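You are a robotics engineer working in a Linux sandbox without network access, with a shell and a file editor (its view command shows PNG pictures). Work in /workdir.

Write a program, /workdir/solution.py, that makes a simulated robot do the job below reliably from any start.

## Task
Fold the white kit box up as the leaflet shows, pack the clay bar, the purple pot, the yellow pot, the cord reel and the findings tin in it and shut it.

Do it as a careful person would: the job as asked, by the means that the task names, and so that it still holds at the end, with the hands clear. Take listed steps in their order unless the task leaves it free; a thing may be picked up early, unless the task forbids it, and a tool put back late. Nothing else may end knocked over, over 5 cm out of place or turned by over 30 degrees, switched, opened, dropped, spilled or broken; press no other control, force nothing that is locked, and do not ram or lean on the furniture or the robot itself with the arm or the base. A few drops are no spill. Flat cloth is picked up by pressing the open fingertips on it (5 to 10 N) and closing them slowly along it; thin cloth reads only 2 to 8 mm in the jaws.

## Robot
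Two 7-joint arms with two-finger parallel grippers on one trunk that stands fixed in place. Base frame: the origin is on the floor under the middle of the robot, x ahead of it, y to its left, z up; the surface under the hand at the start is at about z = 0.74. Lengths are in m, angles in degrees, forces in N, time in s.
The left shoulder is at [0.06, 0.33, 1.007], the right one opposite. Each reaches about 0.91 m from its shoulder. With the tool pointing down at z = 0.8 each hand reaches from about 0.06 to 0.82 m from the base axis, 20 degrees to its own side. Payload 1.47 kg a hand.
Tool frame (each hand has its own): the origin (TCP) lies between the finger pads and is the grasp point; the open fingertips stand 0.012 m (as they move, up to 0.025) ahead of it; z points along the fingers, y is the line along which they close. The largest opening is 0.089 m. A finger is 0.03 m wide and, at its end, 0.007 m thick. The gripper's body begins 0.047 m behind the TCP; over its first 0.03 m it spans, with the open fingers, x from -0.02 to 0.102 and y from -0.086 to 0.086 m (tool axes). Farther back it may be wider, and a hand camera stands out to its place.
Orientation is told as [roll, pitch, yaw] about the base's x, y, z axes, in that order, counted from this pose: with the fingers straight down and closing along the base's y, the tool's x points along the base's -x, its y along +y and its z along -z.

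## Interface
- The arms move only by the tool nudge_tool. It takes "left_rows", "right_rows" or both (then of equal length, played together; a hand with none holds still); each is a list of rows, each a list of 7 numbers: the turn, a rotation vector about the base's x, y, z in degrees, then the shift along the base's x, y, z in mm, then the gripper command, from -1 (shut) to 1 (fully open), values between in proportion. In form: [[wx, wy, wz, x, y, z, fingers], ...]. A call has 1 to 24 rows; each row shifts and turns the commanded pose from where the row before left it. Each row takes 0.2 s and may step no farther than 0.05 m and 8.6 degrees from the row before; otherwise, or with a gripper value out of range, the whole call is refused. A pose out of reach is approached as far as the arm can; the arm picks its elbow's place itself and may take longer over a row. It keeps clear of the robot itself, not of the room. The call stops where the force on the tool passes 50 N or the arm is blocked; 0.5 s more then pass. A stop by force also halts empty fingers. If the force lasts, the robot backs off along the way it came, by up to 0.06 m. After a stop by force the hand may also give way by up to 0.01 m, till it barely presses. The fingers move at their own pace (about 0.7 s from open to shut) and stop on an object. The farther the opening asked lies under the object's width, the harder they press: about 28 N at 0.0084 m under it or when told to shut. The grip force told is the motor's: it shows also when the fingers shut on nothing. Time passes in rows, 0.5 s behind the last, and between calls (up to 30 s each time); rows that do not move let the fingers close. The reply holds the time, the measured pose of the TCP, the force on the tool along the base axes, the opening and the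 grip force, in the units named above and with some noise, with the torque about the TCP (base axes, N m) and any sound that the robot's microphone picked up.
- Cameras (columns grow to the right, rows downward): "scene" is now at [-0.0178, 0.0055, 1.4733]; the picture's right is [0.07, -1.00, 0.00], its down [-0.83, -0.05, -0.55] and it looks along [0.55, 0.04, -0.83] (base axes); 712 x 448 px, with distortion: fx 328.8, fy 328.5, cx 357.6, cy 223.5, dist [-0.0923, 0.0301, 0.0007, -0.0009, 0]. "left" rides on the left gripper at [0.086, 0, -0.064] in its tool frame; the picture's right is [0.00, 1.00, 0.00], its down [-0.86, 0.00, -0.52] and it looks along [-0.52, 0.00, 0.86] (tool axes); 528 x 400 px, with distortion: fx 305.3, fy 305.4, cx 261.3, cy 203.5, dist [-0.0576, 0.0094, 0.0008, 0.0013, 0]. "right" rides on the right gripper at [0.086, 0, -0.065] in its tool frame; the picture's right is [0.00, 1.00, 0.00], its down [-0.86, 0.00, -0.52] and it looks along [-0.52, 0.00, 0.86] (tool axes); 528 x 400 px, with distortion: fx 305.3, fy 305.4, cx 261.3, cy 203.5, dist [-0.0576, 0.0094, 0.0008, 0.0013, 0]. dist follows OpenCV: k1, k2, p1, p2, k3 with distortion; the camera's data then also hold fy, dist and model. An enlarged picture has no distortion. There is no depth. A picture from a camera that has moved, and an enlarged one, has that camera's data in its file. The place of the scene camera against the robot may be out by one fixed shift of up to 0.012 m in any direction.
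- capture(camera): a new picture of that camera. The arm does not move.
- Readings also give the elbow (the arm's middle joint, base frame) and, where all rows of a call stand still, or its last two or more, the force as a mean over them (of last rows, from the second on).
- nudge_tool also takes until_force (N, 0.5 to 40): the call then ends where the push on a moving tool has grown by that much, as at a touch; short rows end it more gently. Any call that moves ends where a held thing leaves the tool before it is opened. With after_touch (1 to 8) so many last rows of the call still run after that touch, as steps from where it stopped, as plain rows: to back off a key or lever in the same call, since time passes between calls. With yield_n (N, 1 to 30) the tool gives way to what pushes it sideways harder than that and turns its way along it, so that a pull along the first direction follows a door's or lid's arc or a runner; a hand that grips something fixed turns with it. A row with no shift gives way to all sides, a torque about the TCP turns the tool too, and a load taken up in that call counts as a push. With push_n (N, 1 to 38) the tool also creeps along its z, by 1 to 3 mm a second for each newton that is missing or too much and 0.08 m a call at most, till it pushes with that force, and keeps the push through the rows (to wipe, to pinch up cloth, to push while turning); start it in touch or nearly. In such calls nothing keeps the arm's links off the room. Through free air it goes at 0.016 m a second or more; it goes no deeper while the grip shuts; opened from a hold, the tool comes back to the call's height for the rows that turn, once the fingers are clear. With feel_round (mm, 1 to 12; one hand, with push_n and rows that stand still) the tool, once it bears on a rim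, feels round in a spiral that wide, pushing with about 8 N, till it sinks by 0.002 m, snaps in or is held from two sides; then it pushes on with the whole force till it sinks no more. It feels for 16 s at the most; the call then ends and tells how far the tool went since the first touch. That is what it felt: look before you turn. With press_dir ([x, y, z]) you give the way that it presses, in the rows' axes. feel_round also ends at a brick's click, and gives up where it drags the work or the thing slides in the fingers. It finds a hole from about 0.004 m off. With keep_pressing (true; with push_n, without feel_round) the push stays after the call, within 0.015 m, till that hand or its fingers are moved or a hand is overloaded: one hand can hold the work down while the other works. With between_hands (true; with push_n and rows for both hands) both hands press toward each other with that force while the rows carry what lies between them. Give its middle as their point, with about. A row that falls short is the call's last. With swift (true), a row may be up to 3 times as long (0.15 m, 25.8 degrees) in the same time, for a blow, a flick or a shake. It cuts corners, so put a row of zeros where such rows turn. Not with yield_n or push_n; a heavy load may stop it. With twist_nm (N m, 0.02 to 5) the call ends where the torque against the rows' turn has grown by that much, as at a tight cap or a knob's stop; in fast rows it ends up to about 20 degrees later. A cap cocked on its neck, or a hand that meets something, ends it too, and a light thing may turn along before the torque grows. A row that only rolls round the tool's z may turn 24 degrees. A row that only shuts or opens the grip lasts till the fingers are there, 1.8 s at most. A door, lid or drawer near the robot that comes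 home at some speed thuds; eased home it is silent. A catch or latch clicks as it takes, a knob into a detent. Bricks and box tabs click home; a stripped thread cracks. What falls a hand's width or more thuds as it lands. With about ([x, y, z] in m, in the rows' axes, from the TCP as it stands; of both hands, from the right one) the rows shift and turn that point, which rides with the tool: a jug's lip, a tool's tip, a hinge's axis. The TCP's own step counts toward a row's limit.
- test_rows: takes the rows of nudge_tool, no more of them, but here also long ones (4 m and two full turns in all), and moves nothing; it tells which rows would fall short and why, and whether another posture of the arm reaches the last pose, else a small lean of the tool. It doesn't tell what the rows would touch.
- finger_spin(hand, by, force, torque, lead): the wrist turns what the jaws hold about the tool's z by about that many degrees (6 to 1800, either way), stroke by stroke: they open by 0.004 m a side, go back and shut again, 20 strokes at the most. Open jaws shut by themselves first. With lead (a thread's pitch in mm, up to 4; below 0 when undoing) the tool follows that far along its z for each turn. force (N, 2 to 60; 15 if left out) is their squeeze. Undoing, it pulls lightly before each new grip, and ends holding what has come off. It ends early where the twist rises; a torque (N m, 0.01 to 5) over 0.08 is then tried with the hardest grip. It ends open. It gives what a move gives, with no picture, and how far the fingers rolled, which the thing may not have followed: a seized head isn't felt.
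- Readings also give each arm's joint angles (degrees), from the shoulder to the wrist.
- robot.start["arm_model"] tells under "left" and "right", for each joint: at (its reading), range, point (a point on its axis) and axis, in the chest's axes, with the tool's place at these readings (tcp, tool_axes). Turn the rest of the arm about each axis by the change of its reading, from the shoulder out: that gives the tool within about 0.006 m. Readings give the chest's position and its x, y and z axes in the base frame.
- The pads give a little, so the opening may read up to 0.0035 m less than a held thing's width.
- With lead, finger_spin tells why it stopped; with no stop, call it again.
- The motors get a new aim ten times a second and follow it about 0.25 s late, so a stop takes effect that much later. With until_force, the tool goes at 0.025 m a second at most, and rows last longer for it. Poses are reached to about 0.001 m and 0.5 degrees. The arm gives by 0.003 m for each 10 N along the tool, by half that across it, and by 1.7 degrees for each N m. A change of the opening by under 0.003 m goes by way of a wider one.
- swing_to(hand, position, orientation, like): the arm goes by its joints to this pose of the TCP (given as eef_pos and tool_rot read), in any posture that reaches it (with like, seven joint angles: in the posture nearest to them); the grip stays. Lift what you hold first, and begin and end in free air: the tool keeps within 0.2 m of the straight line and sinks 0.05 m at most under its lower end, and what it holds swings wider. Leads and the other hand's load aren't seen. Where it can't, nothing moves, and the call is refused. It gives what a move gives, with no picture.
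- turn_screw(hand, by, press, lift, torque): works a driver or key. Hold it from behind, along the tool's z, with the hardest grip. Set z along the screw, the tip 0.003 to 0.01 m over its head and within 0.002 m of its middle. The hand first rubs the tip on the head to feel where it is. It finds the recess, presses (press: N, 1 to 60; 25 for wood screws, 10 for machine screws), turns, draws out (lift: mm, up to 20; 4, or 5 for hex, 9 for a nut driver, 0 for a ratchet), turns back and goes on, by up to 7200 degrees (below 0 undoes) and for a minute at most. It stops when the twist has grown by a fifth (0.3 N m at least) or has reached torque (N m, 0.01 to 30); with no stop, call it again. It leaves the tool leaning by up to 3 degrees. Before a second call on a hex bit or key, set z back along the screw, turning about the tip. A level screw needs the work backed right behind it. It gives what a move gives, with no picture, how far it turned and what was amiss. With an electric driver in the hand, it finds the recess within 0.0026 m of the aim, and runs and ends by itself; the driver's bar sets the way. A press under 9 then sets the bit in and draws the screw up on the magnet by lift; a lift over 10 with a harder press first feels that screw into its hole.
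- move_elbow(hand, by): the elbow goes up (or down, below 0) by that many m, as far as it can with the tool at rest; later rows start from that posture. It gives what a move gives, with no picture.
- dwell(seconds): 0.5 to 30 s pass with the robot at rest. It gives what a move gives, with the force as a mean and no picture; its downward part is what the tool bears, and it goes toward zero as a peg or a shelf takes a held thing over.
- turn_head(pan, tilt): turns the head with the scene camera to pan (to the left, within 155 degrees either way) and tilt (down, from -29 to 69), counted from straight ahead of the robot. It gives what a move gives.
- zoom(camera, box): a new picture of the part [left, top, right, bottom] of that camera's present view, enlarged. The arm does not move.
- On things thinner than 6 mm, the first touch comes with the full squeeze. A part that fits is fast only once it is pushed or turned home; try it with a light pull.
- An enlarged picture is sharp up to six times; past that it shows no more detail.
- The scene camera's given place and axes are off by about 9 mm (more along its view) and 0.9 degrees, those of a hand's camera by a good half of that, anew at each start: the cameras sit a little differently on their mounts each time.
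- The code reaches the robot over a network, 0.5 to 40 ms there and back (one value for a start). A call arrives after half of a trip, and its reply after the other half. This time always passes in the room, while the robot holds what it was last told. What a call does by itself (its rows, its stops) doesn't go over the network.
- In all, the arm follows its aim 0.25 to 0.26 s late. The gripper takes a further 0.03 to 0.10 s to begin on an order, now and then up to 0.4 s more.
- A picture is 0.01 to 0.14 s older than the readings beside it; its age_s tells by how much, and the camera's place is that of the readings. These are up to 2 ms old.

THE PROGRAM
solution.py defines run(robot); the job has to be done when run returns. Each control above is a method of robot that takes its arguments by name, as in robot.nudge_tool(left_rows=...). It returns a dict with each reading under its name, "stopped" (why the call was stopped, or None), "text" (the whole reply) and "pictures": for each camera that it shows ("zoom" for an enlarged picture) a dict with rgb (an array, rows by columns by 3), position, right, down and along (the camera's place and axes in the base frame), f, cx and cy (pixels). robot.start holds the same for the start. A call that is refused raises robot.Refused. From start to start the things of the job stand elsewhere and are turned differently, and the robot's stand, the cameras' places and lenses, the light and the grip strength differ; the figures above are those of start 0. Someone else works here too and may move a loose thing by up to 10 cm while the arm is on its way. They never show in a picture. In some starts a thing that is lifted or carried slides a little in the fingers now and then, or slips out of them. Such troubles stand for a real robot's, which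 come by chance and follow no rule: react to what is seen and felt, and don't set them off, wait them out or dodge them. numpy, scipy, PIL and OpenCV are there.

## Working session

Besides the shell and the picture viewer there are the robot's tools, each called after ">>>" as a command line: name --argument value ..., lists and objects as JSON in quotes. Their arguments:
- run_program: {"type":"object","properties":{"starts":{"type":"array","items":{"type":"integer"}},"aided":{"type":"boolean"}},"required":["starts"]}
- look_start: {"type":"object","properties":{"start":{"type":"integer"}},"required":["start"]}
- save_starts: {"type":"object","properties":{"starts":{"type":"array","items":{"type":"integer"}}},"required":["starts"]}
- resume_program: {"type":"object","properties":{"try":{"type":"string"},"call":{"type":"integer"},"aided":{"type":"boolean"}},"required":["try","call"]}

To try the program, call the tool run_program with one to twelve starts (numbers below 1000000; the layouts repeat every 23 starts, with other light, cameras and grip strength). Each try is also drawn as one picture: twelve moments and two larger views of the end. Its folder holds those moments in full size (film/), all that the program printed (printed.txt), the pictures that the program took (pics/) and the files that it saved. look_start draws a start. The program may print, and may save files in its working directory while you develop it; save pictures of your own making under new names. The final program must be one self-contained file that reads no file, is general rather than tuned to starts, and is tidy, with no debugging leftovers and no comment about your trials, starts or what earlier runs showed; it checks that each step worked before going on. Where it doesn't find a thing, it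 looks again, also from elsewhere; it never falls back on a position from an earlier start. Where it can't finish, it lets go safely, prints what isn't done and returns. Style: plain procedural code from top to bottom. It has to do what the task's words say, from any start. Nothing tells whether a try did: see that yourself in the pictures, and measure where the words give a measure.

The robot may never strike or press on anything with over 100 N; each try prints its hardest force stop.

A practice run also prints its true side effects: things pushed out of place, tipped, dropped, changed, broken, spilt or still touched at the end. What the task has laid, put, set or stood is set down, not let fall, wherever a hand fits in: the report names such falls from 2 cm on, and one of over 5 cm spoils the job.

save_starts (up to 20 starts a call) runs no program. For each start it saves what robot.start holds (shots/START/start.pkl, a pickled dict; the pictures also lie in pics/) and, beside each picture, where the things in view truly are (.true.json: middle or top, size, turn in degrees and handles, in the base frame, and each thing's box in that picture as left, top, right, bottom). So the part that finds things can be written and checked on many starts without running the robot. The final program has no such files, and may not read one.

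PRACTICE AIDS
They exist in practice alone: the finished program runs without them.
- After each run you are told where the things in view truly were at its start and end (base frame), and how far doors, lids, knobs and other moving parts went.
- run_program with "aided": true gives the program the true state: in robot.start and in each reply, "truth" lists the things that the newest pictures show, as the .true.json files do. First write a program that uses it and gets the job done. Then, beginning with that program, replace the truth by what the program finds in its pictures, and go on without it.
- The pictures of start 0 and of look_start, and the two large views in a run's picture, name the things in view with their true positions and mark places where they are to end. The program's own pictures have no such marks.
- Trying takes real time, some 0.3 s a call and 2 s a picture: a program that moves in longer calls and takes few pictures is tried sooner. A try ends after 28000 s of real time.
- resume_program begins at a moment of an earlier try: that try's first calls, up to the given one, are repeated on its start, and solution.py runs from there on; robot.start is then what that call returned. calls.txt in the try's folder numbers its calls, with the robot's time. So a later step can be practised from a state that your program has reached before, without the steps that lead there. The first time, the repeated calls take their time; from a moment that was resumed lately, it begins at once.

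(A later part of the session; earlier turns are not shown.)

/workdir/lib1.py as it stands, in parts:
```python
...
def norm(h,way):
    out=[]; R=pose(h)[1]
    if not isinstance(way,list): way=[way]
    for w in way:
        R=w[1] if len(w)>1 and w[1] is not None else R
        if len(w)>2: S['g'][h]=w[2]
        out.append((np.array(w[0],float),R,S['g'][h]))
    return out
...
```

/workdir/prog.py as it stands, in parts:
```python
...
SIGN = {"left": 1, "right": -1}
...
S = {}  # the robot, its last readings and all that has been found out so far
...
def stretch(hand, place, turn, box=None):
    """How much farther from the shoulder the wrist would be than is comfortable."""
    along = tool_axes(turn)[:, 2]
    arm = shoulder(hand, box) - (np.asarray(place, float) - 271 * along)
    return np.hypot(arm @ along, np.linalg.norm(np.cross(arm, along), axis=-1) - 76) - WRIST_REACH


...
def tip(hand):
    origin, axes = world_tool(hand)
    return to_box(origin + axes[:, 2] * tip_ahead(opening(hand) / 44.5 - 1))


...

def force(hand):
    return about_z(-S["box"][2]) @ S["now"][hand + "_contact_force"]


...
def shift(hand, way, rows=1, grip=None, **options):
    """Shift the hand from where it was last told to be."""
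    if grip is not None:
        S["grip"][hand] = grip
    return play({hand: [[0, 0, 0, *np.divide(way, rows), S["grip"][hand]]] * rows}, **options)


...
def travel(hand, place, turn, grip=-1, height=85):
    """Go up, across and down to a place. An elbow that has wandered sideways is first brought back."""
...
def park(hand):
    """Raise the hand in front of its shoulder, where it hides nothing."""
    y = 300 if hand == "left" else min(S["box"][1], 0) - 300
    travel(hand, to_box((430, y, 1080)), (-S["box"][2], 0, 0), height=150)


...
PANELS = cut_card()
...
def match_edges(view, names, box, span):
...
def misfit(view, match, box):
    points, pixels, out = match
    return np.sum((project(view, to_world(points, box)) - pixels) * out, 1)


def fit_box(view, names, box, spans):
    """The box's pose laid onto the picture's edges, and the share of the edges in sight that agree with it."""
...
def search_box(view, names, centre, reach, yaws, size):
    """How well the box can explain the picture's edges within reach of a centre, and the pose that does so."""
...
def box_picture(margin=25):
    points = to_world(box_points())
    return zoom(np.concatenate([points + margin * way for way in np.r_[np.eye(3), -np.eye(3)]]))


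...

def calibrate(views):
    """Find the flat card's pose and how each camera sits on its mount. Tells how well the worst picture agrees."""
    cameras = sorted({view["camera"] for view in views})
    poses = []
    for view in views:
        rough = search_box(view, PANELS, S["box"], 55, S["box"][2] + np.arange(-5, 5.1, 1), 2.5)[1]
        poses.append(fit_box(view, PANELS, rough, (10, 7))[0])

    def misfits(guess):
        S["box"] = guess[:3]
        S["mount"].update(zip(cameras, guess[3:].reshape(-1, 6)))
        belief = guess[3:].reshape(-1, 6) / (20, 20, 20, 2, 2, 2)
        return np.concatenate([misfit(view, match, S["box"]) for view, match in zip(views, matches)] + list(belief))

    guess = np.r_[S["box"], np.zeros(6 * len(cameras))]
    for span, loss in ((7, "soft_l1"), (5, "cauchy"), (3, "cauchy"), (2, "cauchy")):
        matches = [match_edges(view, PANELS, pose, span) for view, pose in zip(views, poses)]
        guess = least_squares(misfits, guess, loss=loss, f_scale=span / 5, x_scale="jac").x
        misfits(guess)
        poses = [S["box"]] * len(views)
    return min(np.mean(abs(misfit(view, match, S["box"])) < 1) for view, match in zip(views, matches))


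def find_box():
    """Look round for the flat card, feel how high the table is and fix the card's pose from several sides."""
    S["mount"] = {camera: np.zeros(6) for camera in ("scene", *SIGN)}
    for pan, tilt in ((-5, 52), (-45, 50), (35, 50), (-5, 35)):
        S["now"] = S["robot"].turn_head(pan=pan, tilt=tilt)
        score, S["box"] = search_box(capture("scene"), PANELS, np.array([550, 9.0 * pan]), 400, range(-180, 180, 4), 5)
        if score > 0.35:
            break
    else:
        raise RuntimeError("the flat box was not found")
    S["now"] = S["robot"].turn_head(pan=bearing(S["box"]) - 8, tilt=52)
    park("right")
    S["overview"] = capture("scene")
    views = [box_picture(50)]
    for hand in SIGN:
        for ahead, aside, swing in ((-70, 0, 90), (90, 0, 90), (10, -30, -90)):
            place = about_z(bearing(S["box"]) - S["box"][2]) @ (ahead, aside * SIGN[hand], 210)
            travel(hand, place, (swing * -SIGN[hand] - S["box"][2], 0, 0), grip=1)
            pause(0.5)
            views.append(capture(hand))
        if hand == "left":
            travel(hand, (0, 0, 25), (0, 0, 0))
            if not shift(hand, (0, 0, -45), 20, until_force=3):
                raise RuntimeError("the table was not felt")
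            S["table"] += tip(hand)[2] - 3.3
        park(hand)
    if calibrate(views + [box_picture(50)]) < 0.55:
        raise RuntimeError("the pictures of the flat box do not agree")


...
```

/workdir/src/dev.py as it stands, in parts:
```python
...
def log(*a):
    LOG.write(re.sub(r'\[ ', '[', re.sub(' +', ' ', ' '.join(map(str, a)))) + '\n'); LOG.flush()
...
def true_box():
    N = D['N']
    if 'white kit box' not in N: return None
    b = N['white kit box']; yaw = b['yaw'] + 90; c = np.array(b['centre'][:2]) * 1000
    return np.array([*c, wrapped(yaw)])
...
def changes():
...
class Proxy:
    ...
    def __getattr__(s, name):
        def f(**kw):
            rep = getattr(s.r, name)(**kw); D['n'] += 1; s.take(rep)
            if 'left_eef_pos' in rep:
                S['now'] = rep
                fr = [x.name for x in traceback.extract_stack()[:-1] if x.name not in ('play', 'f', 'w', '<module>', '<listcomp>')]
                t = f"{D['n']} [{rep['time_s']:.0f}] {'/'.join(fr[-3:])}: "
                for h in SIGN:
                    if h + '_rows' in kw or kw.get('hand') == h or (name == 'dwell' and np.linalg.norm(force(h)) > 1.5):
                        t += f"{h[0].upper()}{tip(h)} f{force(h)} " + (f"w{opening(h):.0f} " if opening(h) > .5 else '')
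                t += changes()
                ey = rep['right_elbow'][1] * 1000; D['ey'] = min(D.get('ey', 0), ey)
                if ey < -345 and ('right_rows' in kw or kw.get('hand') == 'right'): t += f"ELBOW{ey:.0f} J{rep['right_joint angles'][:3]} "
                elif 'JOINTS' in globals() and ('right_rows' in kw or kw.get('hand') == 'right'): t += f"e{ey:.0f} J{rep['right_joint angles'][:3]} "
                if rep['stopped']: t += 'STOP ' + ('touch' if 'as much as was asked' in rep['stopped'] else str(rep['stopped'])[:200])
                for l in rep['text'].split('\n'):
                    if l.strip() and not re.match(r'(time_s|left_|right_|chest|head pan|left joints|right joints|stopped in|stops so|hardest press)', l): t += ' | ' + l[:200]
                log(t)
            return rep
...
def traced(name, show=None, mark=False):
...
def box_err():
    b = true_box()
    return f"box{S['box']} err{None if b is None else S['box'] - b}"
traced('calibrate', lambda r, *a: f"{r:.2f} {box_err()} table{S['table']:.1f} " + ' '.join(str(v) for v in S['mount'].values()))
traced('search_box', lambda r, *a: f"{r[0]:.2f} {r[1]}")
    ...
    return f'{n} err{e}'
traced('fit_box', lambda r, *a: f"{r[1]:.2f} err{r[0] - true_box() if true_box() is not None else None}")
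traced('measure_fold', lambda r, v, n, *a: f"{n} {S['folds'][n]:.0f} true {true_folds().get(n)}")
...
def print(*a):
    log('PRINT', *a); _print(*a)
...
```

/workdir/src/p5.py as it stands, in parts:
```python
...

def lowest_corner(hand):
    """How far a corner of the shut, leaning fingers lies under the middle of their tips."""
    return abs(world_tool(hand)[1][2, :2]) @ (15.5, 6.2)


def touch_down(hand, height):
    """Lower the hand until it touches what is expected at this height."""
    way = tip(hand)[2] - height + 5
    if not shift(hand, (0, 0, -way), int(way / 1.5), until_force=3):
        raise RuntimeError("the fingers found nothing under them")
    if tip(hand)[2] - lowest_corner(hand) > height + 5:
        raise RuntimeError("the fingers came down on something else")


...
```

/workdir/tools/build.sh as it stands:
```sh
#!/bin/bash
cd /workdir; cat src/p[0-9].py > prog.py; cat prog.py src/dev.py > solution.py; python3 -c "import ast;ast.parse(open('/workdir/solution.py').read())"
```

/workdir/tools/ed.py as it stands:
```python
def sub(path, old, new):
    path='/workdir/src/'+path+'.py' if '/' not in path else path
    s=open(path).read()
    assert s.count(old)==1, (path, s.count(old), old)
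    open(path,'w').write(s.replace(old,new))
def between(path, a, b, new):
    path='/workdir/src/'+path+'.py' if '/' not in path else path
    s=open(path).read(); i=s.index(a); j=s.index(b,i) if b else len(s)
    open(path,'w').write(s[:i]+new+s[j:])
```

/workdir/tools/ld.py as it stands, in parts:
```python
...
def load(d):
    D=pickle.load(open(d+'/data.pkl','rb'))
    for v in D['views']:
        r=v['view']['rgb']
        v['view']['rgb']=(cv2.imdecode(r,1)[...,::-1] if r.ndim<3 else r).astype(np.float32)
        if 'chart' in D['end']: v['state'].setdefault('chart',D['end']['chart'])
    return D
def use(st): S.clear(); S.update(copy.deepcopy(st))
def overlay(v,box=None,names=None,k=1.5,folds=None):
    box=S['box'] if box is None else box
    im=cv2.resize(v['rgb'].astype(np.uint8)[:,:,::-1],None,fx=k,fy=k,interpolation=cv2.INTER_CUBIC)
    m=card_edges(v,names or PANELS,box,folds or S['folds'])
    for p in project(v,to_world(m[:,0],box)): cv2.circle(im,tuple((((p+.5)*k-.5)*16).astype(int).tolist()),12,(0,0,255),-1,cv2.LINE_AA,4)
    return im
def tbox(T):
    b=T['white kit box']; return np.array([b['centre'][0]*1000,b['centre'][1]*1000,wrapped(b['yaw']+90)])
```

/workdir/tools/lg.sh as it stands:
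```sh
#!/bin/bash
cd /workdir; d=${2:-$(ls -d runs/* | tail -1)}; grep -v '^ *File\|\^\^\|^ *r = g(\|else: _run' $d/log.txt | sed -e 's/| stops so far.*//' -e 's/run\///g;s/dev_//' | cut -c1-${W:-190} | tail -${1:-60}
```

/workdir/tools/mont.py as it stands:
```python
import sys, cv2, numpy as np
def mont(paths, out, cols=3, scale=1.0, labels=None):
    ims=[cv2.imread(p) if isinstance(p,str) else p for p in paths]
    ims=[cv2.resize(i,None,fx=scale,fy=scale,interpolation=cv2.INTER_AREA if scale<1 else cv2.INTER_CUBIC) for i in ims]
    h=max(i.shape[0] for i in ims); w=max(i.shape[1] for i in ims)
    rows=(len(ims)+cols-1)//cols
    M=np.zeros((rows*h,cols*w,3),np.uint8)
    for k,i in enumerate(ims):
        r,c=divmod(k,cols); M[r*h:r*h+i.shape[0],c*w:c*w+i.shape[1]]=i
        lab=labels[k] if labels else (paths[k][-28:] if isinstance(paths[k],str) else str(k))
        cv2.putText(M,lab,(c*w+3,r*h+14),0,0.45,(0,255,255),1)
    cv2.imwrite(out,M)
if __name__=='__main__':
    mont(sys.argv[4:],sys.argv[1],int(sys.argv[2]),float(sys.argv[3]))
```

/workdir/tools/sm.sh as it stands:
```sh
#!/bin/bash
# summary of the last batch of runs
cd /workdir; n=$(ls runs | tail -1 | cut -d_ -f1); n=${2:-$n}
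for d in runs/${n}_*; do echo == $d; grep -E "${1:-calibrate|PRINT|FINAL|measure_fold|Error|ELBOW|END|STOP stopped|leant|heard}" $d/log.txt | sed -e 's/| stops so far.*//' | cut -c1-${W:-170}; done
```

```bash
cd /workdir; tools/sm.sh
```

```text
== runs/064_start1
 calibrate 0.58 box[450.9 22.7 -3. ] err[-1.1 0.7 0. ] table739.8 [-2.8 14.8 -9.1 -0.7 -0.5 -0.2] [11.3 -2.5 3.6 -0.3 -0.2 -0.2] [2.6 -3.5 -4.2 -1. -0.4 0. ]
 measure_fold left side 73 true 73.5
 measure_fold right side 74 true 74.0
 measure_fold right side 74 true 74.4
 measure_fold right front ear 88 true 88.1
 measure_fold right back ear 87 true 85.8
 measure_fold left side 74 true 73.8
 measure_fold left front ear 88 true 88.2
 measure_fold left back ear 90 true 88.7
== runs/064_start11
2 [3] attempt/raise_arms/move: R[438.1 -152. 371. ] f[0.3 0.1 0.4] ELBOW-364 J[65.9, -12.7, -34.9] 
 calibrate 0.67 box[557.9 169.8 67. ] err[-0.1 -0.2 0. ] table740.1 [10. 3.4 -3.3 0.2 0.2 -0.3] [3.2 5.8 -5.3 0.4 -0.3 0. ] [0.7 2.2 8. 0. -0.4 -0.1]
58 [98] start_crease/<genexpr>/lift_edge: L[-0.4 137.1 11.3] f[-0.8 -0.7 0. ] off[2 -5 1 0] STOP stopped in row 4 (right hand): the force on the tool passed its limit at 
PRINT Trouble in fold_side: stopped in row 4 (right hand): the force on the tool passed its limit at 50 N (the readings are from after the stop); the commanded pose is no
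 measure_fold left side 0 true -0.0
74 [131] start_crease/<genexpr>/lift_edge: L[2.1 124.4 29.2] f[0.2 -0. 0.4] LS11 off[2 -8 0 0] STOP stopped in row 3 (right hand): the force on the tool passed its limit 
PRINT Trouble in fold_side: stopped in row 3 (right hand): the force on the tool passed its limit at 50 N (the readings are from after the stop); the commanded pose is no
 measure_fold left side 10 true 10.9
 measure_fold left side 73 true 73.7
 measure_fold right side 74 true 73.9
 measure_fold right side 74 true 74.3
 measure_fold right front ear 90 true 89.6
 measure_fold right back ear 88 true 86.9
== runs/064_start12
 calibrate 0.30 box[521.3 163.2 44.6] err[0.3 -0.8 -0.4] table740.3 [4.7 1.8 -17.6 0.5 0.5 0.1] [-5.9 4.2 -0.5 0.4 0.3 0.3] [-6.8 0.9 -2.8 0.3 0.4 -0.2]
PRINT Trouble in find_box: the pictures of the flat box do not agree
 calibrate 0.29 box[521.4 163.2 44.5] err[0.4 0.2 -0.5] table739.8 [3.8 2.4 -17.3 0.5 0.6 0.1] [-5.1 3.5 -0.1 0.3 0.1 0.4] [-6.6 0.4 -2.5 0.3 0.4 -0.2]
PRINT Trouble in find_box: the pictures of the flat box do not agree
 calibrate 0.24 box[521.7 163.2 44.5] err[-0.3 0.2 -0.5] table740.0 [3.7 2.3 -17.5 0.5 0.6 0.1] [-6. 4. -0.2 0.3 0.3 0.4] [-6.7 0.5 -2.6 0.3 0.4 -0.2]
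PRINT Trouble in find_box: the pictures of the flat box do not agree
 calibrate 0.26 box[521.8 163.2 44.6] err[-0.2 0.2 -0.4] table740.0 [4.5 2.4 -17.3 0.5 0.5 0.1] [-6.2 3.8 0.1 0.3 0.4 0.3] [-6.7 0.7 -2.7 0.3 0.4 -0.3]
PRINT Trouble in find_box: the pictures of the flat box do not agree
 calibrate 0.24 box[522. 163.2 44.6] err[0. 0.2 -0.4] table740.0 [4.5 2.2 -17.4 0.5 0.5 0.1] [-6.2 4. -0.1 0.3 0.4 0.4] [-6.8 0.6 -2.6 0.3 0.4 -0.2]
PRINT Trouble in find_box: the pictures of the flat box do not agree
PRINT Not done: find the box, look over the table, fold the left side up, bring the card into reach, fold the right side up, fold the right ears in, fold the left ears in
END real 378 elbow -346.1
FINAL LS0 LF-0 FW0 WT-0 LB0 IW-0 BW0 RF-0 RS0 LW0 LID-0 RB0 RW0
== runs/064_start17
2 [2] attempt/raise_arms/move: R[441.7 -137.9 369.5] f[0.4 -0.3 -0.2] ELBOW-352 J[64.5, -10.5, -33.3] 
 calibrate 0.72 box[608.7 191.5 64.1] err[0.7 0.5 0.1] table740.3 [-9.9 4.8 -8.1 1. -0.1 -0.4] [1.3 2.6 7.2 0. -0. -0.4] [7. 1. 2.7 0.2 0.4 -0.6]
 measure_fold left side 73 true 73.5
 measure_fold right side 76 true 75.8
 measure_fold right side 76 true 76.2
 measure_fold right front ear 87 true 87.4
 measure_fold right back ear 87 true 86.5
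 measure_fold left side 74 true 74.1
 measure_fold left front ear 86 true 86.5
 measure_fold left back ear 88 true 86.1
== runs/064_start22
3 [12] attempt/raise_arms/move: R[429.3 -292.2 369.8] f[-0.7 -0.6 0.3] ELBOW-370 J[29.6, -20.5, -18.4] 
9 [28] park/travel/move: R[-147.7 -282.4 342.3] f[-0. -0.1 -0.1] ELBOW-348 J[-11.2, -6.5, -21.3] 
37 [78] park/travel/move: R[-147. -282.7 337.8] f[-0.1 -0.4 -0.6] ELBOW-354 J[-9.7, -6.4, -22.8] 
 calibrate 0.24 box[532.5 -285.5 9.8] err[-1.5 2.5 -0.2] table742.8 [5.4 1.1 -5.2 0.3 -0.3 -0.4] [0.6 3.7 -11.7 -0.7 0.1 -0.8] [-3.9 -0.3 -13.8 0.1 0. 0.2]
PRINT Trouble in find_box: the pictures of the flat box do not agree
40 [91] recover/back_off/shift: R[-152.4 -272.7 337.7] f[0.3 0.8 0.1] ELBOW-354 J[-9.7, -6.4, -22.8] 
42 [94] park/travel/move: R[-151.4 -278.3 336.6] f[0.3 0.2 -0.1] ELBOW-352 J[-9.8, -5.9, -22.9] 
46 [101] park/travel/move: R[-140.1 -282.9 337.2] f[-0.4 0.3 0.2] ELBOW-354 J[-9.6, -6.2, -22.7] 
74 [152] park/travel/move: R[-142.2 -281.6 338.6] f[-0.9 -0.9 0. ] ELBOW-354 J[-10.7, -6.3, -21.7] 
 calibrate 0.23 box[532.8 -285.9 9.8] err[-1.2 2.1 -0.2] table743.0 [5.5 1. -5.2 0.3 -0.3 -0.4] [1. 4.2 -11.6 -0.6 0.1 -0.8] [-3.3 0.5 -13.8 0.1 -0. 0.2]
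PRINT Trouble in find_box: the pictures of the flat box do not agree
77 [165] recover/back_off/shift: R[-152.8 -270.3 338.5] f[0.2 -1.4 -0.2] ELBOW-354 J[-10.7, -6.3, -21.6] 
79 [168] park/travel/move: R[-152.5 -278.1 336. ] f[-0.7 0.1 -0.4] ELBOW-354 J[-11.0, -5.8, -22.1] 
83 [175] park/travel/move: R[-140.4 -283.4 336.8] f[-0.8 1.1 0.1] ELBOW-353 J[-10.7, -6.4, -21.6] 
111 [226] park/travel/move: R[-141.7 -283. 336.7] f[-0.3 -0.5 0.5] ELBOW-356 J[-3.7, -6.6, -28.0] 
 calibrate 0.25 box[532.7 -285.9 9.9] err[-1.3 2.1 -0.1] table743.0 [6.4 1.3 -5.1 0.3 -0.4 -0.4] [0.3 3.8 -11.8 -0.7 0.2 -0.8] [-3.2 0.3 -13.7 0.1 0. 0.1]
PRINT Trouble in find_box: the pictures of the flat box do not agree
114 [239] recover/back_off/shift: R[-152.7 -271.5 336.6] f[0. -0.4 0.6] ELBOW-356 J[-3.7, -6.6, -28.0] 
116 [242] park/travel/move: R[-153. -278.2 336.8] f[0.4 -0.7 1.6] ELBOW-356 J[-4.1, -6.3, -28.6] 
120 [249] park/travel/move: R[-140.4 -283.6 337.3] f[0.1 0.2 -0.2] ELBOW-356 J[-3.8, -6.3, -28.0] 
148 [300] park/travel/move: R[-138.5 -283.3 335.9] f[0. 0.2 -0.4] ELBOW-354 J[-7.6, -6.2, -24.6] 
 calibrate 0.54 box[532.6 -285.9 10. ] err[-1.4 3.1 0. ] table742.9 [6.4 1.1 -5.2 0.3 -0.4 -0.5] [0.1 2.8 -12.3 -0.8 0.3 -0.9] [-4.2 -0.5 -13.9 0.1 0.1 0.1]
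PRINT Trouble in find_box: the pictures of the flat box do not agree
151 [313] recover/back_off/shift: R[-149.9 -271.8 335.8] f[0.2 -1. -0.6] ELBOW-354 J[-7.6, -6.2, -24.5] 
153 [316] park/travel/move: R[-153.6 -277.4 337.1] f[1.3 -0.3 0.7] ELBOW-353 J[-8.0, -5.9, -25.1] 
157 [322] park/travel/move: R[-141.2 -282.9 337.4] f[0.1 1.3 -0.1] ELBOW-354 J[-7.6, -6.6, -24.4] 
== runs/064_start7
 calibrate 0.70 box[480.5 26.6 10.5] err[1.5 -0.4 0.5] table739.9 [-2.4 -2.3 9.9 -0.5 -0.9 0.5] [-9.3 -5.8 2.1 -0.7 -0.5 -0.3] [1. -2.4 -2.6 0.4 0.4 -0.3]
 measure_fold left side 74 true 74.6
 measure_fold right side 72 true 72.9
 measure_fold right side 73 true 73.3
 measure_fold right front ear 85 true 84.7
 measure_fold right back ear 86 true 85.6
 measure_fold left side 74 true 75.0
 measure_fold left front ear 88 true 87.8
 measure_fold left back ear 88 true 86.7
```

```bash
cd /workdir && for d in runs/064_*; do echo == $d; ls -la --time-style=full-iso $d | tail -n +4 | awk '{print $5,$7,$9}' | tr '\n' ';'; echo; tail -2 $d/log.txt | cut -c1-150; tail -3 $d/printed.txt | cut -c1-200; done; free -m; df -h /workdir | tail -1; ls runs | cut -d_ -f1 | uniq -c | sort -n | tail -5
```

```text
== runs/064_start1
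12288 22:47:14.980973803 .link;11785 22:47:14.960284625 log.txt;4096 22:46:52.259840448 pics;0 22:40:37.508265605 printed.txt;74013 22:40:36.305702713 solution.py;
161 [312] <genexpr>/lift_edge/move: R[-194.7 -0.8 60.2] f[0.6 -0.7 -0.5] IW4 WT15 
162 [315] attempt/raise_front/move: R[-189.4 1.7 7.7] f[-0.7 -0.3 0. ] off[2 0 0 0] 
== runs/064_start11
12288 22:47:19.224198448 .link;12236 22:47:19.220284829 log.txt;4096 22:47:13.081202243 pics;366 22:43:14.556273120 printed.txt;74013 22:40:52.713128163 solution.py;
>> fold_ears left at call 157
158 [304] hold_down/travel/move: R[0.8 -57.7 16.3] f[0.4 0.5 0.6] off[0 1 0 0] 
Trouble in fold_side: stopped in row 4 (right hand): the force on the tool passed its limit at 50 N (the readings are from after the stop); the commanded pose is now the measured one
Trouble in fold_side: stopped in row 3 (right hand): the force on the tool passed its limit at 50 N (the readings are from after the stop); the commanded pose is now the measured one
== runs/064_start12
12288 22:47:16.332284690 .link;5679240 22:47:16.152284682 data.pkl;13147 22:47:15.760284663 log.txt;4096 22:46:57.759733175 pics;758 22:47:15.760284663 printed.txt;74013 22:40:54.168213373 solution.py;
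END real 378 elbow -346.1
FINAL LS0 LF-0 FW0 WT-0 LB0 IW-0 BW0 RF-0 RS0 LW0 LID-0 RB0 RW0
Trouble in find_box: the pictures of the flat box do not agree
Trouble in find_box: the pictures of the flat box do not agree
Not done: find the box, look over the table, fold the left side up, bring the card into reach, fold the right side up, fold the right ears in, fold the left ears in, fold the front up, lock the front 
== runs/064_start17
12288 22:47:17.889597163 .link;11840 22:47:17.864284764 log.txt;4096 22:46:57.732030705 pics;0 22:40:37.484265604 printed.txt;74013 22:40:36.336052630 solution.py;
160 [309] start_crease/<genexpr>/lift_edge: R[-154. 0.7 45.6] f[-7.8 -1.6 6.9] WT41 
161 [310] <genexpr>/lift_edge/move: R[-192.5 -1. 59.9] f[-0. -0.4 0.5] IW5 WT15 
== runs/064_start22
12288 22:47:21.691786497 .link;11847 22:47:19.696284851 log.txt;4096 22:47:21.652427683 pics;252 22:46:22.940282135 printed.txt;74013 22:40:36.788230813 solution.py;
177 [359] find_box/travel/move: R[73.9 -51.9 208.9] f[-0.7 0.6 0.8] w89 
178 [360] attempt/find_box/pause: 
Trouble in find_box: the pictures of the flat box do not agree
Trouble in find_box: the pictures of the flat box do not agree
Trouble in find_box: the pictures of the flat box do not agree
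== runs/064_start7
12288 22:47:19.854930168 .link;11930 22:47:19.848284859 log.txt;4096 22:46:49.427657014 pics;0 22:40:37.516265605 printed.txt;74013 22:40:36.335044761 solution.py;
162 [302] attempt/raise_front/move: R[-189.2 0.7 6. ] f[-1.6 0.7 0.4] off[-1 2 0 0] 
163 [306] attempt/raise_front/move: R[-90.2 0.3 76.7] f[-0.9 1.3 0.4] IW12 WT27 FW78 off[-1 0 0 0] 
               total        used        free      shared  buff/cache   available
Mem:            3987         338        3581          13         287        3648
Swap:              0           0           0
/dev/vda        252G  1.9G   80G   3% /
      2 046
      2 049
      3 045
      3 050
      6 064
```

```bash
cd /workdir && cat > tools/t_cal.py <<'E'
exec(open('/workdir/tools/ld.py').read())
D=load(sys.argv[1]); V=[v for v in D['views'] if v['n']<=42]
use(D['end']); S['folds']=dict.fromkeys(PANELS,0.)
ims=[]
for v in V[2:10]:
    view=v['view']; m=match_edges(view,PANELS,S['box'],2); e=misfit(view,m,S['box'])
    print(v['n'],view['camera'],len(e),np.mean(abs(e)<1).round(2),np.median(e).round(2),fit_box(view,PANELS,S['box'],(5,3,2)))
    ims.append(cv2.resize(overlay(view),(600,450)))
cv2.imwrite('/workdir/view/a.png',np.vstack([np.hstack(ims[1:4]),np.hstack(ims[4:7])]))
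E
python3 tools/t_cal.py runs/064_start12; tools/lg.sh 400 runs/064_start11 | sed -n '/>> fold_side left/,/>> fold_side right/p' | cut -c1-150
```

```text
10 scene 380 0.68 0.06 (array([520.9, 163.5,  44.6]), np.float64(0.9868421052631579))
13 left 178 0.7 -0.32 (array([521. , 163.6,  44.7]), np.float64(0.9888268156424581))
16 left 186 0.66 -0.14 (array([521.1, 164. ,  44.5]), np.float64(0.9732620320855615))
20 left 128 0.32 2.25 (array([519.1, 165.9,  44.6]), np.float64(1.0))
27 right 170 0.94 -0.44 (array([521.2, 163.2,  44.6]), np.float64(0.9532163742690059))
30 right 190 0.9 0.2 (array([521.5, 163.4,  44.6]), np.float64(0.9259259259259259))
34 right 217 0.89 -0.11 (array([521.2, 162.8,  44.6]), np.float64(0.981651376146789))
37 scene 380 0.87 0.01 (array([521.2, 163.4,  44.6]), np.float64(0.9894736842105263))
>> fold_side left at call 48
49 [83] hold_down/travel/move: R[-0.8 -57.3 15.3] f[0.3 -0.1 0.5] off[0 0 0 0] 
50 [85] hold_down/touch_down/shift: R[-1.1 -57.3 5.2] f[-0.3 0.3 -0.2] STOP touch
51 [87] pin/hold_down/shift: R[1.7 -58.5 4.5] f[-8.6 3.7 24.7] off[3 -1 0 0] 
 fit_box 0.93 err[-0.5 -0.4 0. ]
53 [91] lift_edge/travel/move: L[0.8 147. 10. ] f[-0.4 0.1 0.4] off[1 0 0 0] 
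54 [93] <genexpr>/lift_edge/shift: L[0.9 147.5 0.2] f[-0.2 0.1 1.2] STOP touch
55 [94] <genexpr>/lift_edge/shift: L[0.9 147.6 0.2] f[0.2 -0.9 1.4] 
56 [96] <genexpr>/lift_edge/shift: L[0.4 140.9 0.4] f[0.6 13.6 10.6] off[1 -2 0 0] 
57 [97] <genexpr>/lift_edge/shift: L[0.4 140.9 0.4] f[1.6 12.1 8. ] 
58 [98] start_crease/<genexpr>/lift_edge: L[-0.4 137.1 11.3] f[-0.8 -0.7 0. ] off[2 -5 1 0] STOP stopped in row 4 (right hand): the force on the tool 
PRINT Trouble in fold_side: stopped in row 4 (right hand): the force on the tool passed its limit at 50 N (the readings are from after the stop); the 
59 [100] recover/back_off/shift: L[-0.1 137. 150.2] f[0.2 0.3 -0.2] 
60 [102] recover/back_off/shift: R[0.8 -62.5 149.9] f[0.1 0.9 1.1] 
61 [106] stand_by/travel/move: L[163.7 139.9 168. ] f[0.2 0.1 -0.6] 
62 [110] stand_by/travel/move: R[-164.1 -136.1 170.3] f[0.8 -0.9 0. ] 
 fit_box 0.98 err[-0.5 -0.3 -0.4]
 measure_fold left side 0 true -0.0
64 [114] hold_down/travel/move: R[-0.3 -60.9 15.4] f[1. 0.2 -0.3] off[0 0 0 0] 
65 [116] hold_down/touch_down/shift: R[0.7 -62. 5.2] f[-0.2 0.6 1.3] STOP touch
66 [118] pin/hold_down/shift: R[3.5 -63.2 4.9] f[-9.1 5.3 25.1] off[3 -1 0 0] 
 fit_box 0.94 err[-0.5 0. -0.4]
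68 [123] lift_edge/travel/move: L[2.1 146.2 8.9] f[-0.2 0.2 0.1] off[0 0 0 0] 
69 [125] <genexpr>/lift_edge/shift: L[1. 147.8 0.3] f[-0.5 -0. 0.6] STOP touch
70 [126] <genexpr>/lift_edge/shift: L[1. 147.9 0.3] f[-0.9 0.6 3.1] 
71 [128] <genexpr>/lift_edge/shift: L[1.2 141.7 0. ] f[-1.3 14.7 12.3] off[2 -2 0 0] 
72 [128] <genexpr>/lift_edge/shift: L[1.3 141.5 0. ] f[-0.4 13.1 8.8] 
73 [130] start_crease/<genexpr>/lift_edge: L[1.5 134.5 18.5] f[1.2 10.8 -0.5] LS22 off[2 -5 0 0] 
74 [131] start_crease/<genexpr>/lift_edge: L[2.1 124.4 29.2] f[0.2 -0. 0.4] LS11 off[2 -8 0 0] STOP stopped in row 3 (right hand): the force on the to
PRINT Trouble in fold_side: stopped in row 3 (right hand): the force on the tool passed its limit at 50 N (the readings are from after the stop); the 
75 [133] recover/back_off/shift: L[2.5 126.2 149.7] f[0.9 -0.3 0.1] 
76 [135] recover/back_off/shift: R[2.2 -69.6 150.2] f[-0. 0.6 -0.4] 
77 [139] stand_by/travel/move: L[164.5 135.3 169. ] f[0.2 -0.5 -0.5] 
78 [142] stand_by/travel/move: R[-164.9 -135.8 169.3] f[-0.6 0.6 0. ] 
 fit_box 0.97 err[-0.3 -0.6 0.1]
 measure_fold left side 10 true 10.9
80 [147] hold_down/travel/move: R[0.2 -58.2 15.8] f[-0.3 -0.1 0.2] off[1 0 0 0] 
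81 [149] hold_down/touch_down/shift: R[0.8 -60.3 6.1] f[0.6 0.3 0.2] STOP touch
82 [151] pin/hold_down/shift: R[3.1 -61.4 5.2] f[-8.6 5.8 25.5] off[3 -1 0 0] 
 fit_box 0.94 err[-0.3 -0.5 0.1]
84 [155] lift_edge/travel/move: L[0.7 149. 8.7] f[-0.1 0.4 -0.1] off[1 0 0 0] 
85 [157] <genexpr>/lift_edge/shift: L[1.2 147.5 0.2] f[-0. 0.6 1.8] LS6 STOP touch
86 [158] <genexpr>/lift_edge/shift: L[1.2 147.5 0.2] f[0.9 -0.7 2.3] 
87 [160] <genexpr>/lift_edge/shift: L[0.5 143.1 0.2] f[1.2 13.9 11.9] off[1 -2 0 0] 
88 [161] <genexpr>/lift_edge/shift: L[0.5 142.9 0.2] f[0.8 13.4 11. ] 
89 [162] start_crease/<genexpr>/lift_edge: L[0.2 134. 19.8] f[1.5 9.6 2. ] LS30 off[2 -4 0 0] 
90 [163] start_crease/<genexpr>/lift_edge: L[0.8 114.5 38.4] f[1.5 6.8 5.9] LS61 off[1 -5 0 0] 
91 [164] <genexpr>/lift_edge/move: L[-0.8 152.3 53.1] f[0.5 0. -0.3] LS27 
92 [169] fold_side/push_over/move: L[0.8 81.7 24.4] f[-0.6 3. 2.4] LS125 off[0 -1 0 0] 
93 [177] fold_side/push_over/pause: L[0.9 81.5 24.2] f[0.6 2.7 0.5] R[0.6 -60.5 5.3] f[-3.2 -0.4 24.9] 
94 [180] fold_side/push_over/move: L[-1.3 134.4 79.6] f[-0.6 0.7 0.1] LS74 
95 [182] fold_side/let_go/shift: R[-4.7 -55.4 56.3] f[1.4 -0.5 0.1] off[-1 2 0 0] 
96 [185] stand_by/travel/move: R[-167.7 -132.7 171.8] f[-0.1 -0.4 0.5] 
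97 [189] stand_by/travel/move: L[167.3 134.5 170.5] f[0.2 -0.3 0.3] 
 fit_box 0.96 err[-0.5 -0.9 0.2]
 measure_fold left side 73 true 73.7
>> place_box tray at call 98
 spot clay bar 0.92
 spot clay bar 0.89
 see_thing clay bar err[-0.3 -1. 0.4]
 spot findings tin 0.82
 spot findings tin 0.81
 see_thing findings tin err[-0.9 -0. 0. ]
 spot cord reel 0.90
 spot cord reel 0.87
 see_thing cord reel err[0.1 -1.2 0. ]
 spot purple pot 0.88
 spot purple pot 0.86
 see_thing purple pot err[-0.3 -1.2 0. ]
 spot yellow pot 0.92
 spot yellow pot 0.91
 see_thing yellow pot err[0.3 -0.4 0. ]
 best_pose [578.5 172.1 68.2] -> [498.5 92.1 16.2]
104 [198] slide_box/travel/move: L[1.2 110.3 65.4] f[0.4 -0.3 0.2] w40 off[1 0 0 0] 
 fit_box 1.00 err[-0.3 -0.7 0.1]
106 [200] place_box/slide_box/move: L[-1. 94. 23.5] f[-0.6 0.3 -0.5] w40 
107 [201] place_box/slide_box/shift: L[-1. 93.4 21.4] f[-0.1 0.4 -0.2] w3 
108 [203] place_box/slide_box/move: L[-29.4 103.1 20.9] f[0.9 0.7 -0.1] w3 off[-103 43 -52 0] 
109 [204] place_box/slide_box/shift: L[-0.1 95.2 22.9] f[0.2 -0.2 0.4] w40 off[1 -1 0 0] 
110 [205] place_box/slide_box/shift: L[-0.2 115. 80.2] f[-0.7 -0.2 -0.2] w40 
111 [206] stand_by/travel/move: L[-1. 114.1 109.4] f[-0.5 -0.3 0.4] w40 
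112 [207] slide_box/stand_by/travel: L[-1.1 114.3 108.9] f[-0.2 0.3 0. ] w40 
113 [209] stand_by/travel/move: L[21.5 211.7 171.3] f[0.1 0.8 -0.6] 
 fit_box 0.95 err[0.3 0.1 0.3]
>> fold_side right at call 114
```

View /workdir/view/a.png

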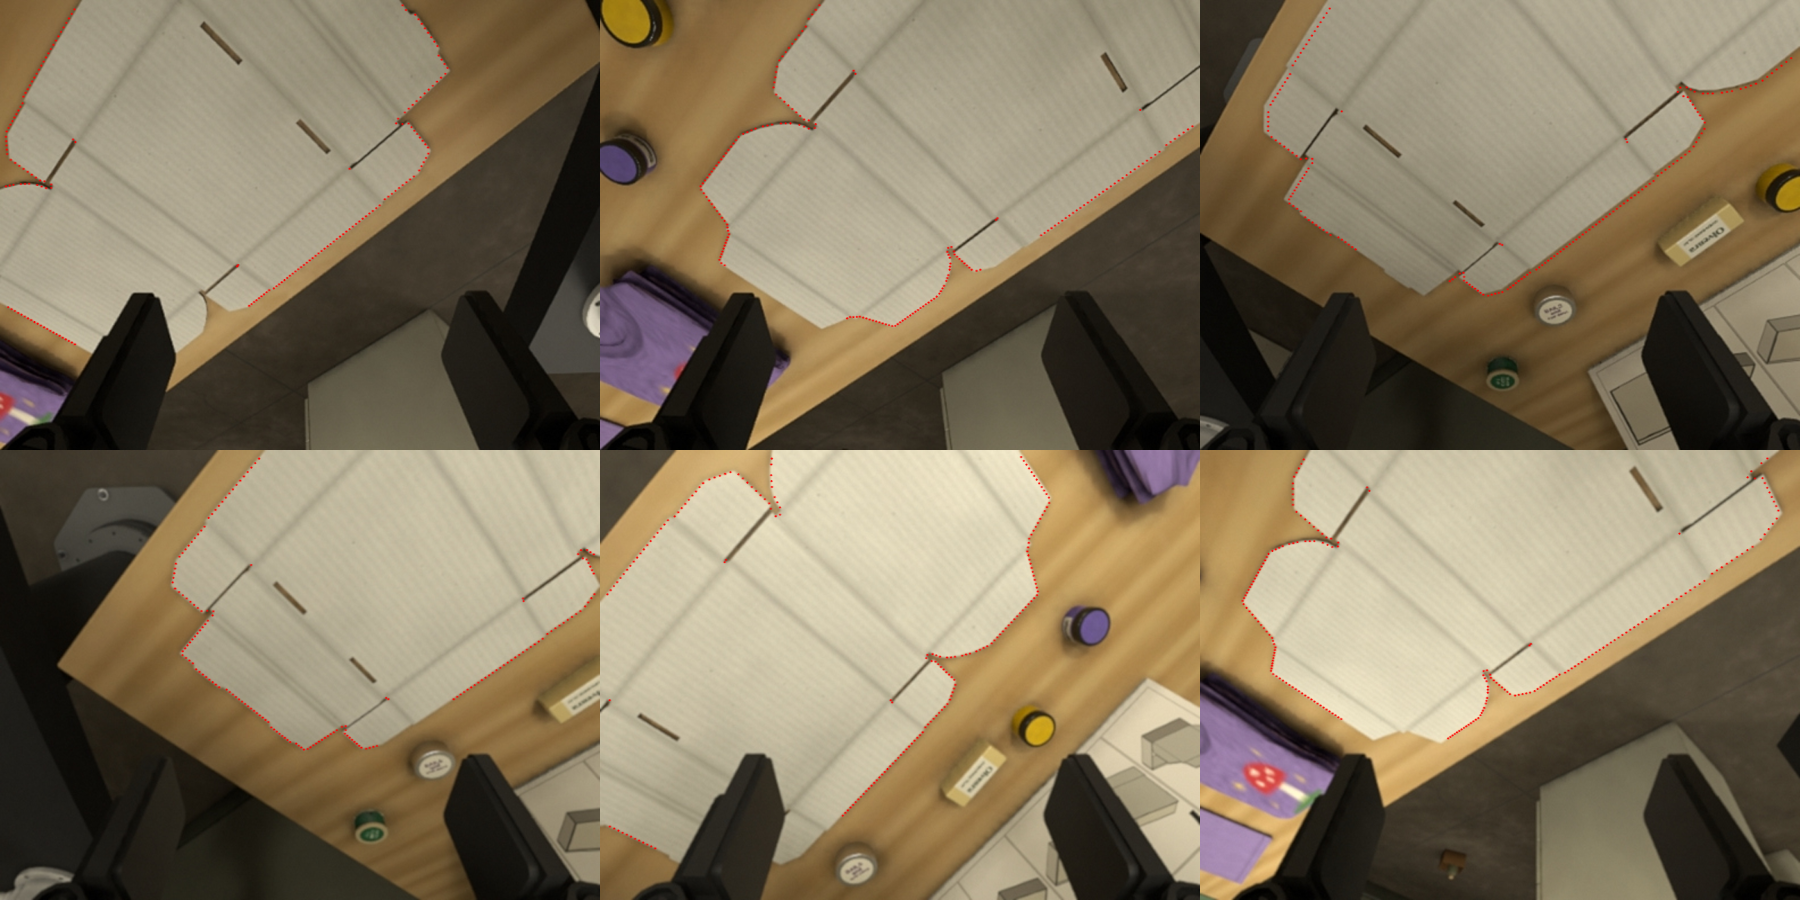

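```bash
cd /workdir && cat > tools/t_cal2.py <<'E'
exec(open('/workdir/tools/ld.py').read())
for d,lo,hi in [('runs/064_start12',3,10),('runs/064_start12',12,19),('runs/050_start1',2,9),('runs/050_start17',2,9),('runs/049_start9',2,9)]:
    D=load(d); V=D['views'][lo:hi+1]
    V=[v for v in V if v['view']['camera']!='scene' or v['view']['focus'][0]>340]
    use(V[-1]['state']); S['folds']=dict.fromkeys(PANELS,0.); S['mount']=D['end']['mount']
    print(d,[(v['n'],v['view']['camera']) for v in V])
    V=V[:7]
    views=[v['view'] for v in V]; tb=tbox([v for v in V if 'white kit box' in v['truth']][0]['truth'])
    matches=[]
    for view in views:
        p=fit_box(view,PANELS,tb,(7,5,3,2))[0]; matches.append(match_edges(view,PANELS,p,2))
    cams=['left','right','scene']
    def mf(g,each=False):
        S['mount'].update(zip(cams,g[3:21].reshape(-1,6)))
        r=[misfit(v,m,g[:3]) for v,m in zip(views,matches)]
        return r if each else np.concatenate(r+list(g[3:21].reshape(-1,6)/(20,20,20,2,2,2)))
    for loss,fs in (('linear',1),('soft_l1',1),('cauchy',.5)):
        g=least_squares(mf,np.r_[tb,np.zeros(18)],loss=loss,f_scale=fs,x_scale='jac').x
        print(' ',loss,g[:3]-tb,[round(float(np.sqrt(np.mean(r**2))),2) for r in mf(g,True)],g[3:9],g[9:15])
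E
python3 tools/t_cal2.py; grep -n "find_box" runs/064_start12/log.txt | head -24 | cut -c1-150
```

```text
runs/064_start12 [(13, 'left'), (16, 'left'), (20, 'left'), (27, 'right'), (30, 'right'), (34, 'right'), (37, 'scene'), (43, 'scene')]
  linear [-0.5  0.  -0.7] [0.45, 0.89, 1.07, 0.96, 0.59, 1.0, 0.31] [-3.4  5.6  0.5  0.5 -0.   0.6] [-7.2  0.3 -2.5  0.2  0.4 -0. ]
  soft_l1 [-0.4  0.  -0.7] [0.43, 0.88, 1.13, 0.95, 0.6, 0.99, 0.31] [-3.3  5.8  0.5  0.5 -0.   0.6] [-6.8  0.4 -2.4  0.2  0.3 -0. ]
  cauchy [-0.9  0.7 -0.4] [0.37, 0.34, 0.33, 0.31, 0.53, 3.25, 0.31] [-4.6  5.2  0.2  0.4  0.3  0.4] [-8.4 -1.2 -3.5  0.2  0.5 -0.2]
runs/064_start12 [(47, 'scene'), (50, 'left'), (53, 'left'), (57, 'left'), (64, 'right'), (67, 'right'), (71, 'right'), (74, 'scene')]
  linear [-0.2 -0.  -0.7] [0.31, 0.52, 0.74, 1.02, 0.98, 0.56, 0.95] [-3.6  5.   0.9  0.4 -0.   0.6] [-6.9 -0.  -2.2  0.2  0.4 -0. ]
  soft_l1 [-0.2  0.  -0.7] [0.31, 0.47, 0.71, 1.08, 1.01, 0.58, 0.91] [-3.6  5.2  0.9  0.4 -0.   0.7] [-6.4  0.1 -2.   0.3  0.3 -0. ]
  cauchy [-0.6  0.6 -0.5] [0.32, 0.52, 0.31, 0.34, 0.33, 0.49, 2.97] [-4.   4.3  0.6  0.2  0.2  0.4] [-7.6 -1.2 -3.   0.2  0.4 -0.1]
6:>> find_box at call 4
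7:5 [11] attempt/attempt/find_box: 
9:7 [14] attempt/attempt/find_box: off[-3 -12 1 0] 
11:11 [20] find_box/travel/move: L[-64. 31.9 207.7] f[0.2 -0.8 -0.6] w89 
12:12 [21] attempt/find_box/pause: 
13:14 [23] find_box/travel/move: L[81.7 -40.5 212. ] f[-0.1 0.4 -0.1] w89 
14:15 [24] attempt/find_box/pause: 
15:17 [30] find_box/travel/move: L[0.9 -32.2 209.4] f[0.2 0.1 0.5] w89 
16:18 [31] find_box/travel/move: L[-3.2 -31.7 208.9] f[0.1 -0.1 -0.5] w89 
17:19 [32] attempt/find_box/pause: 
18:21 [33] attempt/find_box/travel: L[-3.5 -31.7 208.8] f[-0.4 0.1 -0.5] w89 
19:22 [36] find_box/travel/move: L[0.5 -1.4 26.2] f[-0.1 0.4 0. ] 
20:23 [39] attempt/find_box/shift: L[-0.2 0.8 3.6] f[-0.5 0.3 1.1] STOP touch
22:25 [46] find_box/travel/move: R[-64.8 29.7 210.5] f[0.1 -0.2 -0.5] w89 
23:26 [47] attempt/find_box/pause: L[27.2 149.2 338.7] f[-0.4 -1.4 0.3] 
24:28 [49] find_box/travel/move: R[80.9 -38.9 208.8] f[-0.1 -0. -0.5] w89 
25:29 [50] attempt/find_box/pause: 
26:31 [56] find_box/travel/move: R[27.2 20.6 211.7] f[-0.3 -0.6 0.3] w89 
27:32 [57] find_box/travel/move: R[25.3 23.1 212.1] f[0.1 -0.4 0.8] w89 
28:33 [58] attempt/find_box/pause: 
29:35 [59] find_box/park/travel: R[25.6 23.4 211.7] f[-0.3 -0.3 0.1] w89 
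48:PRINT Trouble in find_box: the pictures of the flat box do not agree
53:42 [80] attempt/attempt/find_box: 
55:44 [84] attempt/attempt/find_box: off[-3 -12 1 0] Traceback (most recent call last):
  File "/workdir/tools/t_cal2.py", line 3, in <module>
    D=load(d); V=D['views'][lo:hi+1]
  File "<string>", line 8, in load
FileNotFoundError: [Errno 2] No such file or directory: 'runs/050_start1/data.pkl'
```

```bash
cd /workdir && python3 - <<'E'
exec(open('/workdir/tools/ed.py').read())
between('p2','def calibrate','def find_box','''def calibrate(views):
    """Find the flat card's pose and how each camera sits on its mount. Gives the pose that each picture shows."""
    def misfits(guess):
        S["box"] = guess[:3]
        S["mount"].update(zip(S["mount"], guess[3:].reshape(-1, 6)))
        belief = guess[3:].reshape(-1, 6) / (20, 20, 20, 2, 2, 2)
        return np.concatenate([misfit(view, match, S["box"]) for view, match in zip(views, matches)] + list(belief))

    poses = [search_box(view, PANELS, S["box"], 55, S["box"][2] + np.arange(-5, 5.1, 1), 2.5)[1] for view in views]
    guess = np.r_[S["box"], np.zeros(18)]
    for spans in ((10, 7), (7, 4), (5, 3), (5, 3, 2)):
        matches = [match_edges(view, PANELS, fit_box(view, PANELS, pose, spans)[0], spans[-1])
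                   for view, pose in zip(views, poses)]
        guess = least_squares(misfits, guess, loss="soft_l1", x_scale="jac").x
        misfits(guess)
        poses = [S["box"]] * len(views)
    return np.array([fit_box(view, PANELS, S["box"], (7, 4, 2))[0] for view in views])


''')
between('p2','''        if hand == "left":
            travel(hand, (0, 0, 25)''',None,'''        if hand == min(SIGN, key=lambda hand: stretch(hand, (0, 0, 0), (0, 0, 0))):
            travel(hand, (0, 0, 25), (0, 0, 0))
            if not shift(hand, (0, 0, -45), 20, until_force=3):
                raise RuntimeError("the table was not felt")
            S["table"] += tip(hand)[2] - lowest_corner(hand) - 3.2
        park(hand)
    views.append(box_picture(50))
    poses = calibrate(views)
    if np.abs(poses - S["box"]).max() > 6 or min(fit_box(views[k], PANELS, S["box"], (2,))[1] for k in (0, -1)) < 0.6:
        raise RuntimeError("the pictures of the flat box do not agree")
''')
s=open('src/p5.py').read(); i=s.index('def lowest_corner'); j=s.index('def touch_down'); lc=s[i:j]
sub('p5',lc,'')
sub('p1','def force(hand)',lc+'def force(hand)')
sub('dev','''traced('calibrate', lambda r, *a: f"{r:.2f} {box_err()}''','''traced('calibrate', lambda r, *a: f"{np.abs(r - S['box']).max():.1f} {box_err()}''')
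sub('dev','''                t += changes()
''','''                    elif np.linalg.norm(force(h)) > 4: t += f"({h[0]}{force(h).round().astype(int)}) "
                t += changes()
''')
sub('dev',"""traced('fit_box', lambda r, *a: f"{r[1]:.2f} err{r[0] - true_box() if true_box() is not None else None}")""",
"""_fit_box = fit_box
def fit_box(*a):
    r = _fit_box(*a)
    if 'chart' in S: log(f"  fit_box {r[1]:.2f} err{r[0] - true_box() if true_box() is not None else None}")
    return r""")
E
tools/build.sh; cat > tools/t_cal3.py <<'E'
exec(open('/workdir/tools/ld.py').read())
D=load('runs/064_start12')
for lo,hi in((2,10),(12,20)):
    V=D['views'][lo:hi]; use(V[-1]['state']); t=time.time(); print([(v['n'],v['view']['camera']) for v in V])
    P=calibrate([v['view'] for v in V]); print(S['box']-tbox(V[0]['truth']),np.abs(P-S['box']).max(1),S['mount'],time.time()-t)
E
python3 tools/t_cal3.py; rm -rf runs/064_*/pics
```

```text
[(10, 'scene'), (13, 'left'), (16, 'left'), (20, 'left'), (27, 'right'), (30, 'right'), (34, 'right'), (37, 'scene')]
[-0.4  0.  -0.7] [0.1 0.2 1.1 1.  0.9 0.3 1.1 0.2] {'scene': array([  1.7,   2.5, -18.1,   0.5,   0.7,   0.3]), 'left': array([-3.3,  5.8,  0.5,  0.5, -0. ,  0.6]), 'right': array([-6.8,  0.4, -2.3,  0.2,  0.3, -0. ])} 8.874759912490845
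[(47, 'scene'), (50, 'left'), (53, 'left'), (57, 'left'), (64, 'right'), (67, 'right'), (71, 'right'), (74, 'scene')]
[-0.2  0.  -0.7] [0.1 0.3 1.  0.9 1.  0.1 1.1 0.2] {'scene': array([  1. ,   2.9, -17.8,   0.5,   0.7,   0.3]), 'left': array([-3.6,  5.1,  0.9,  0.4, -0. ,  0.7]), 'right': array([-6.3,  0.2, -1.9,  0.3,  0.3, -0. ])} 9.21132755279541
```

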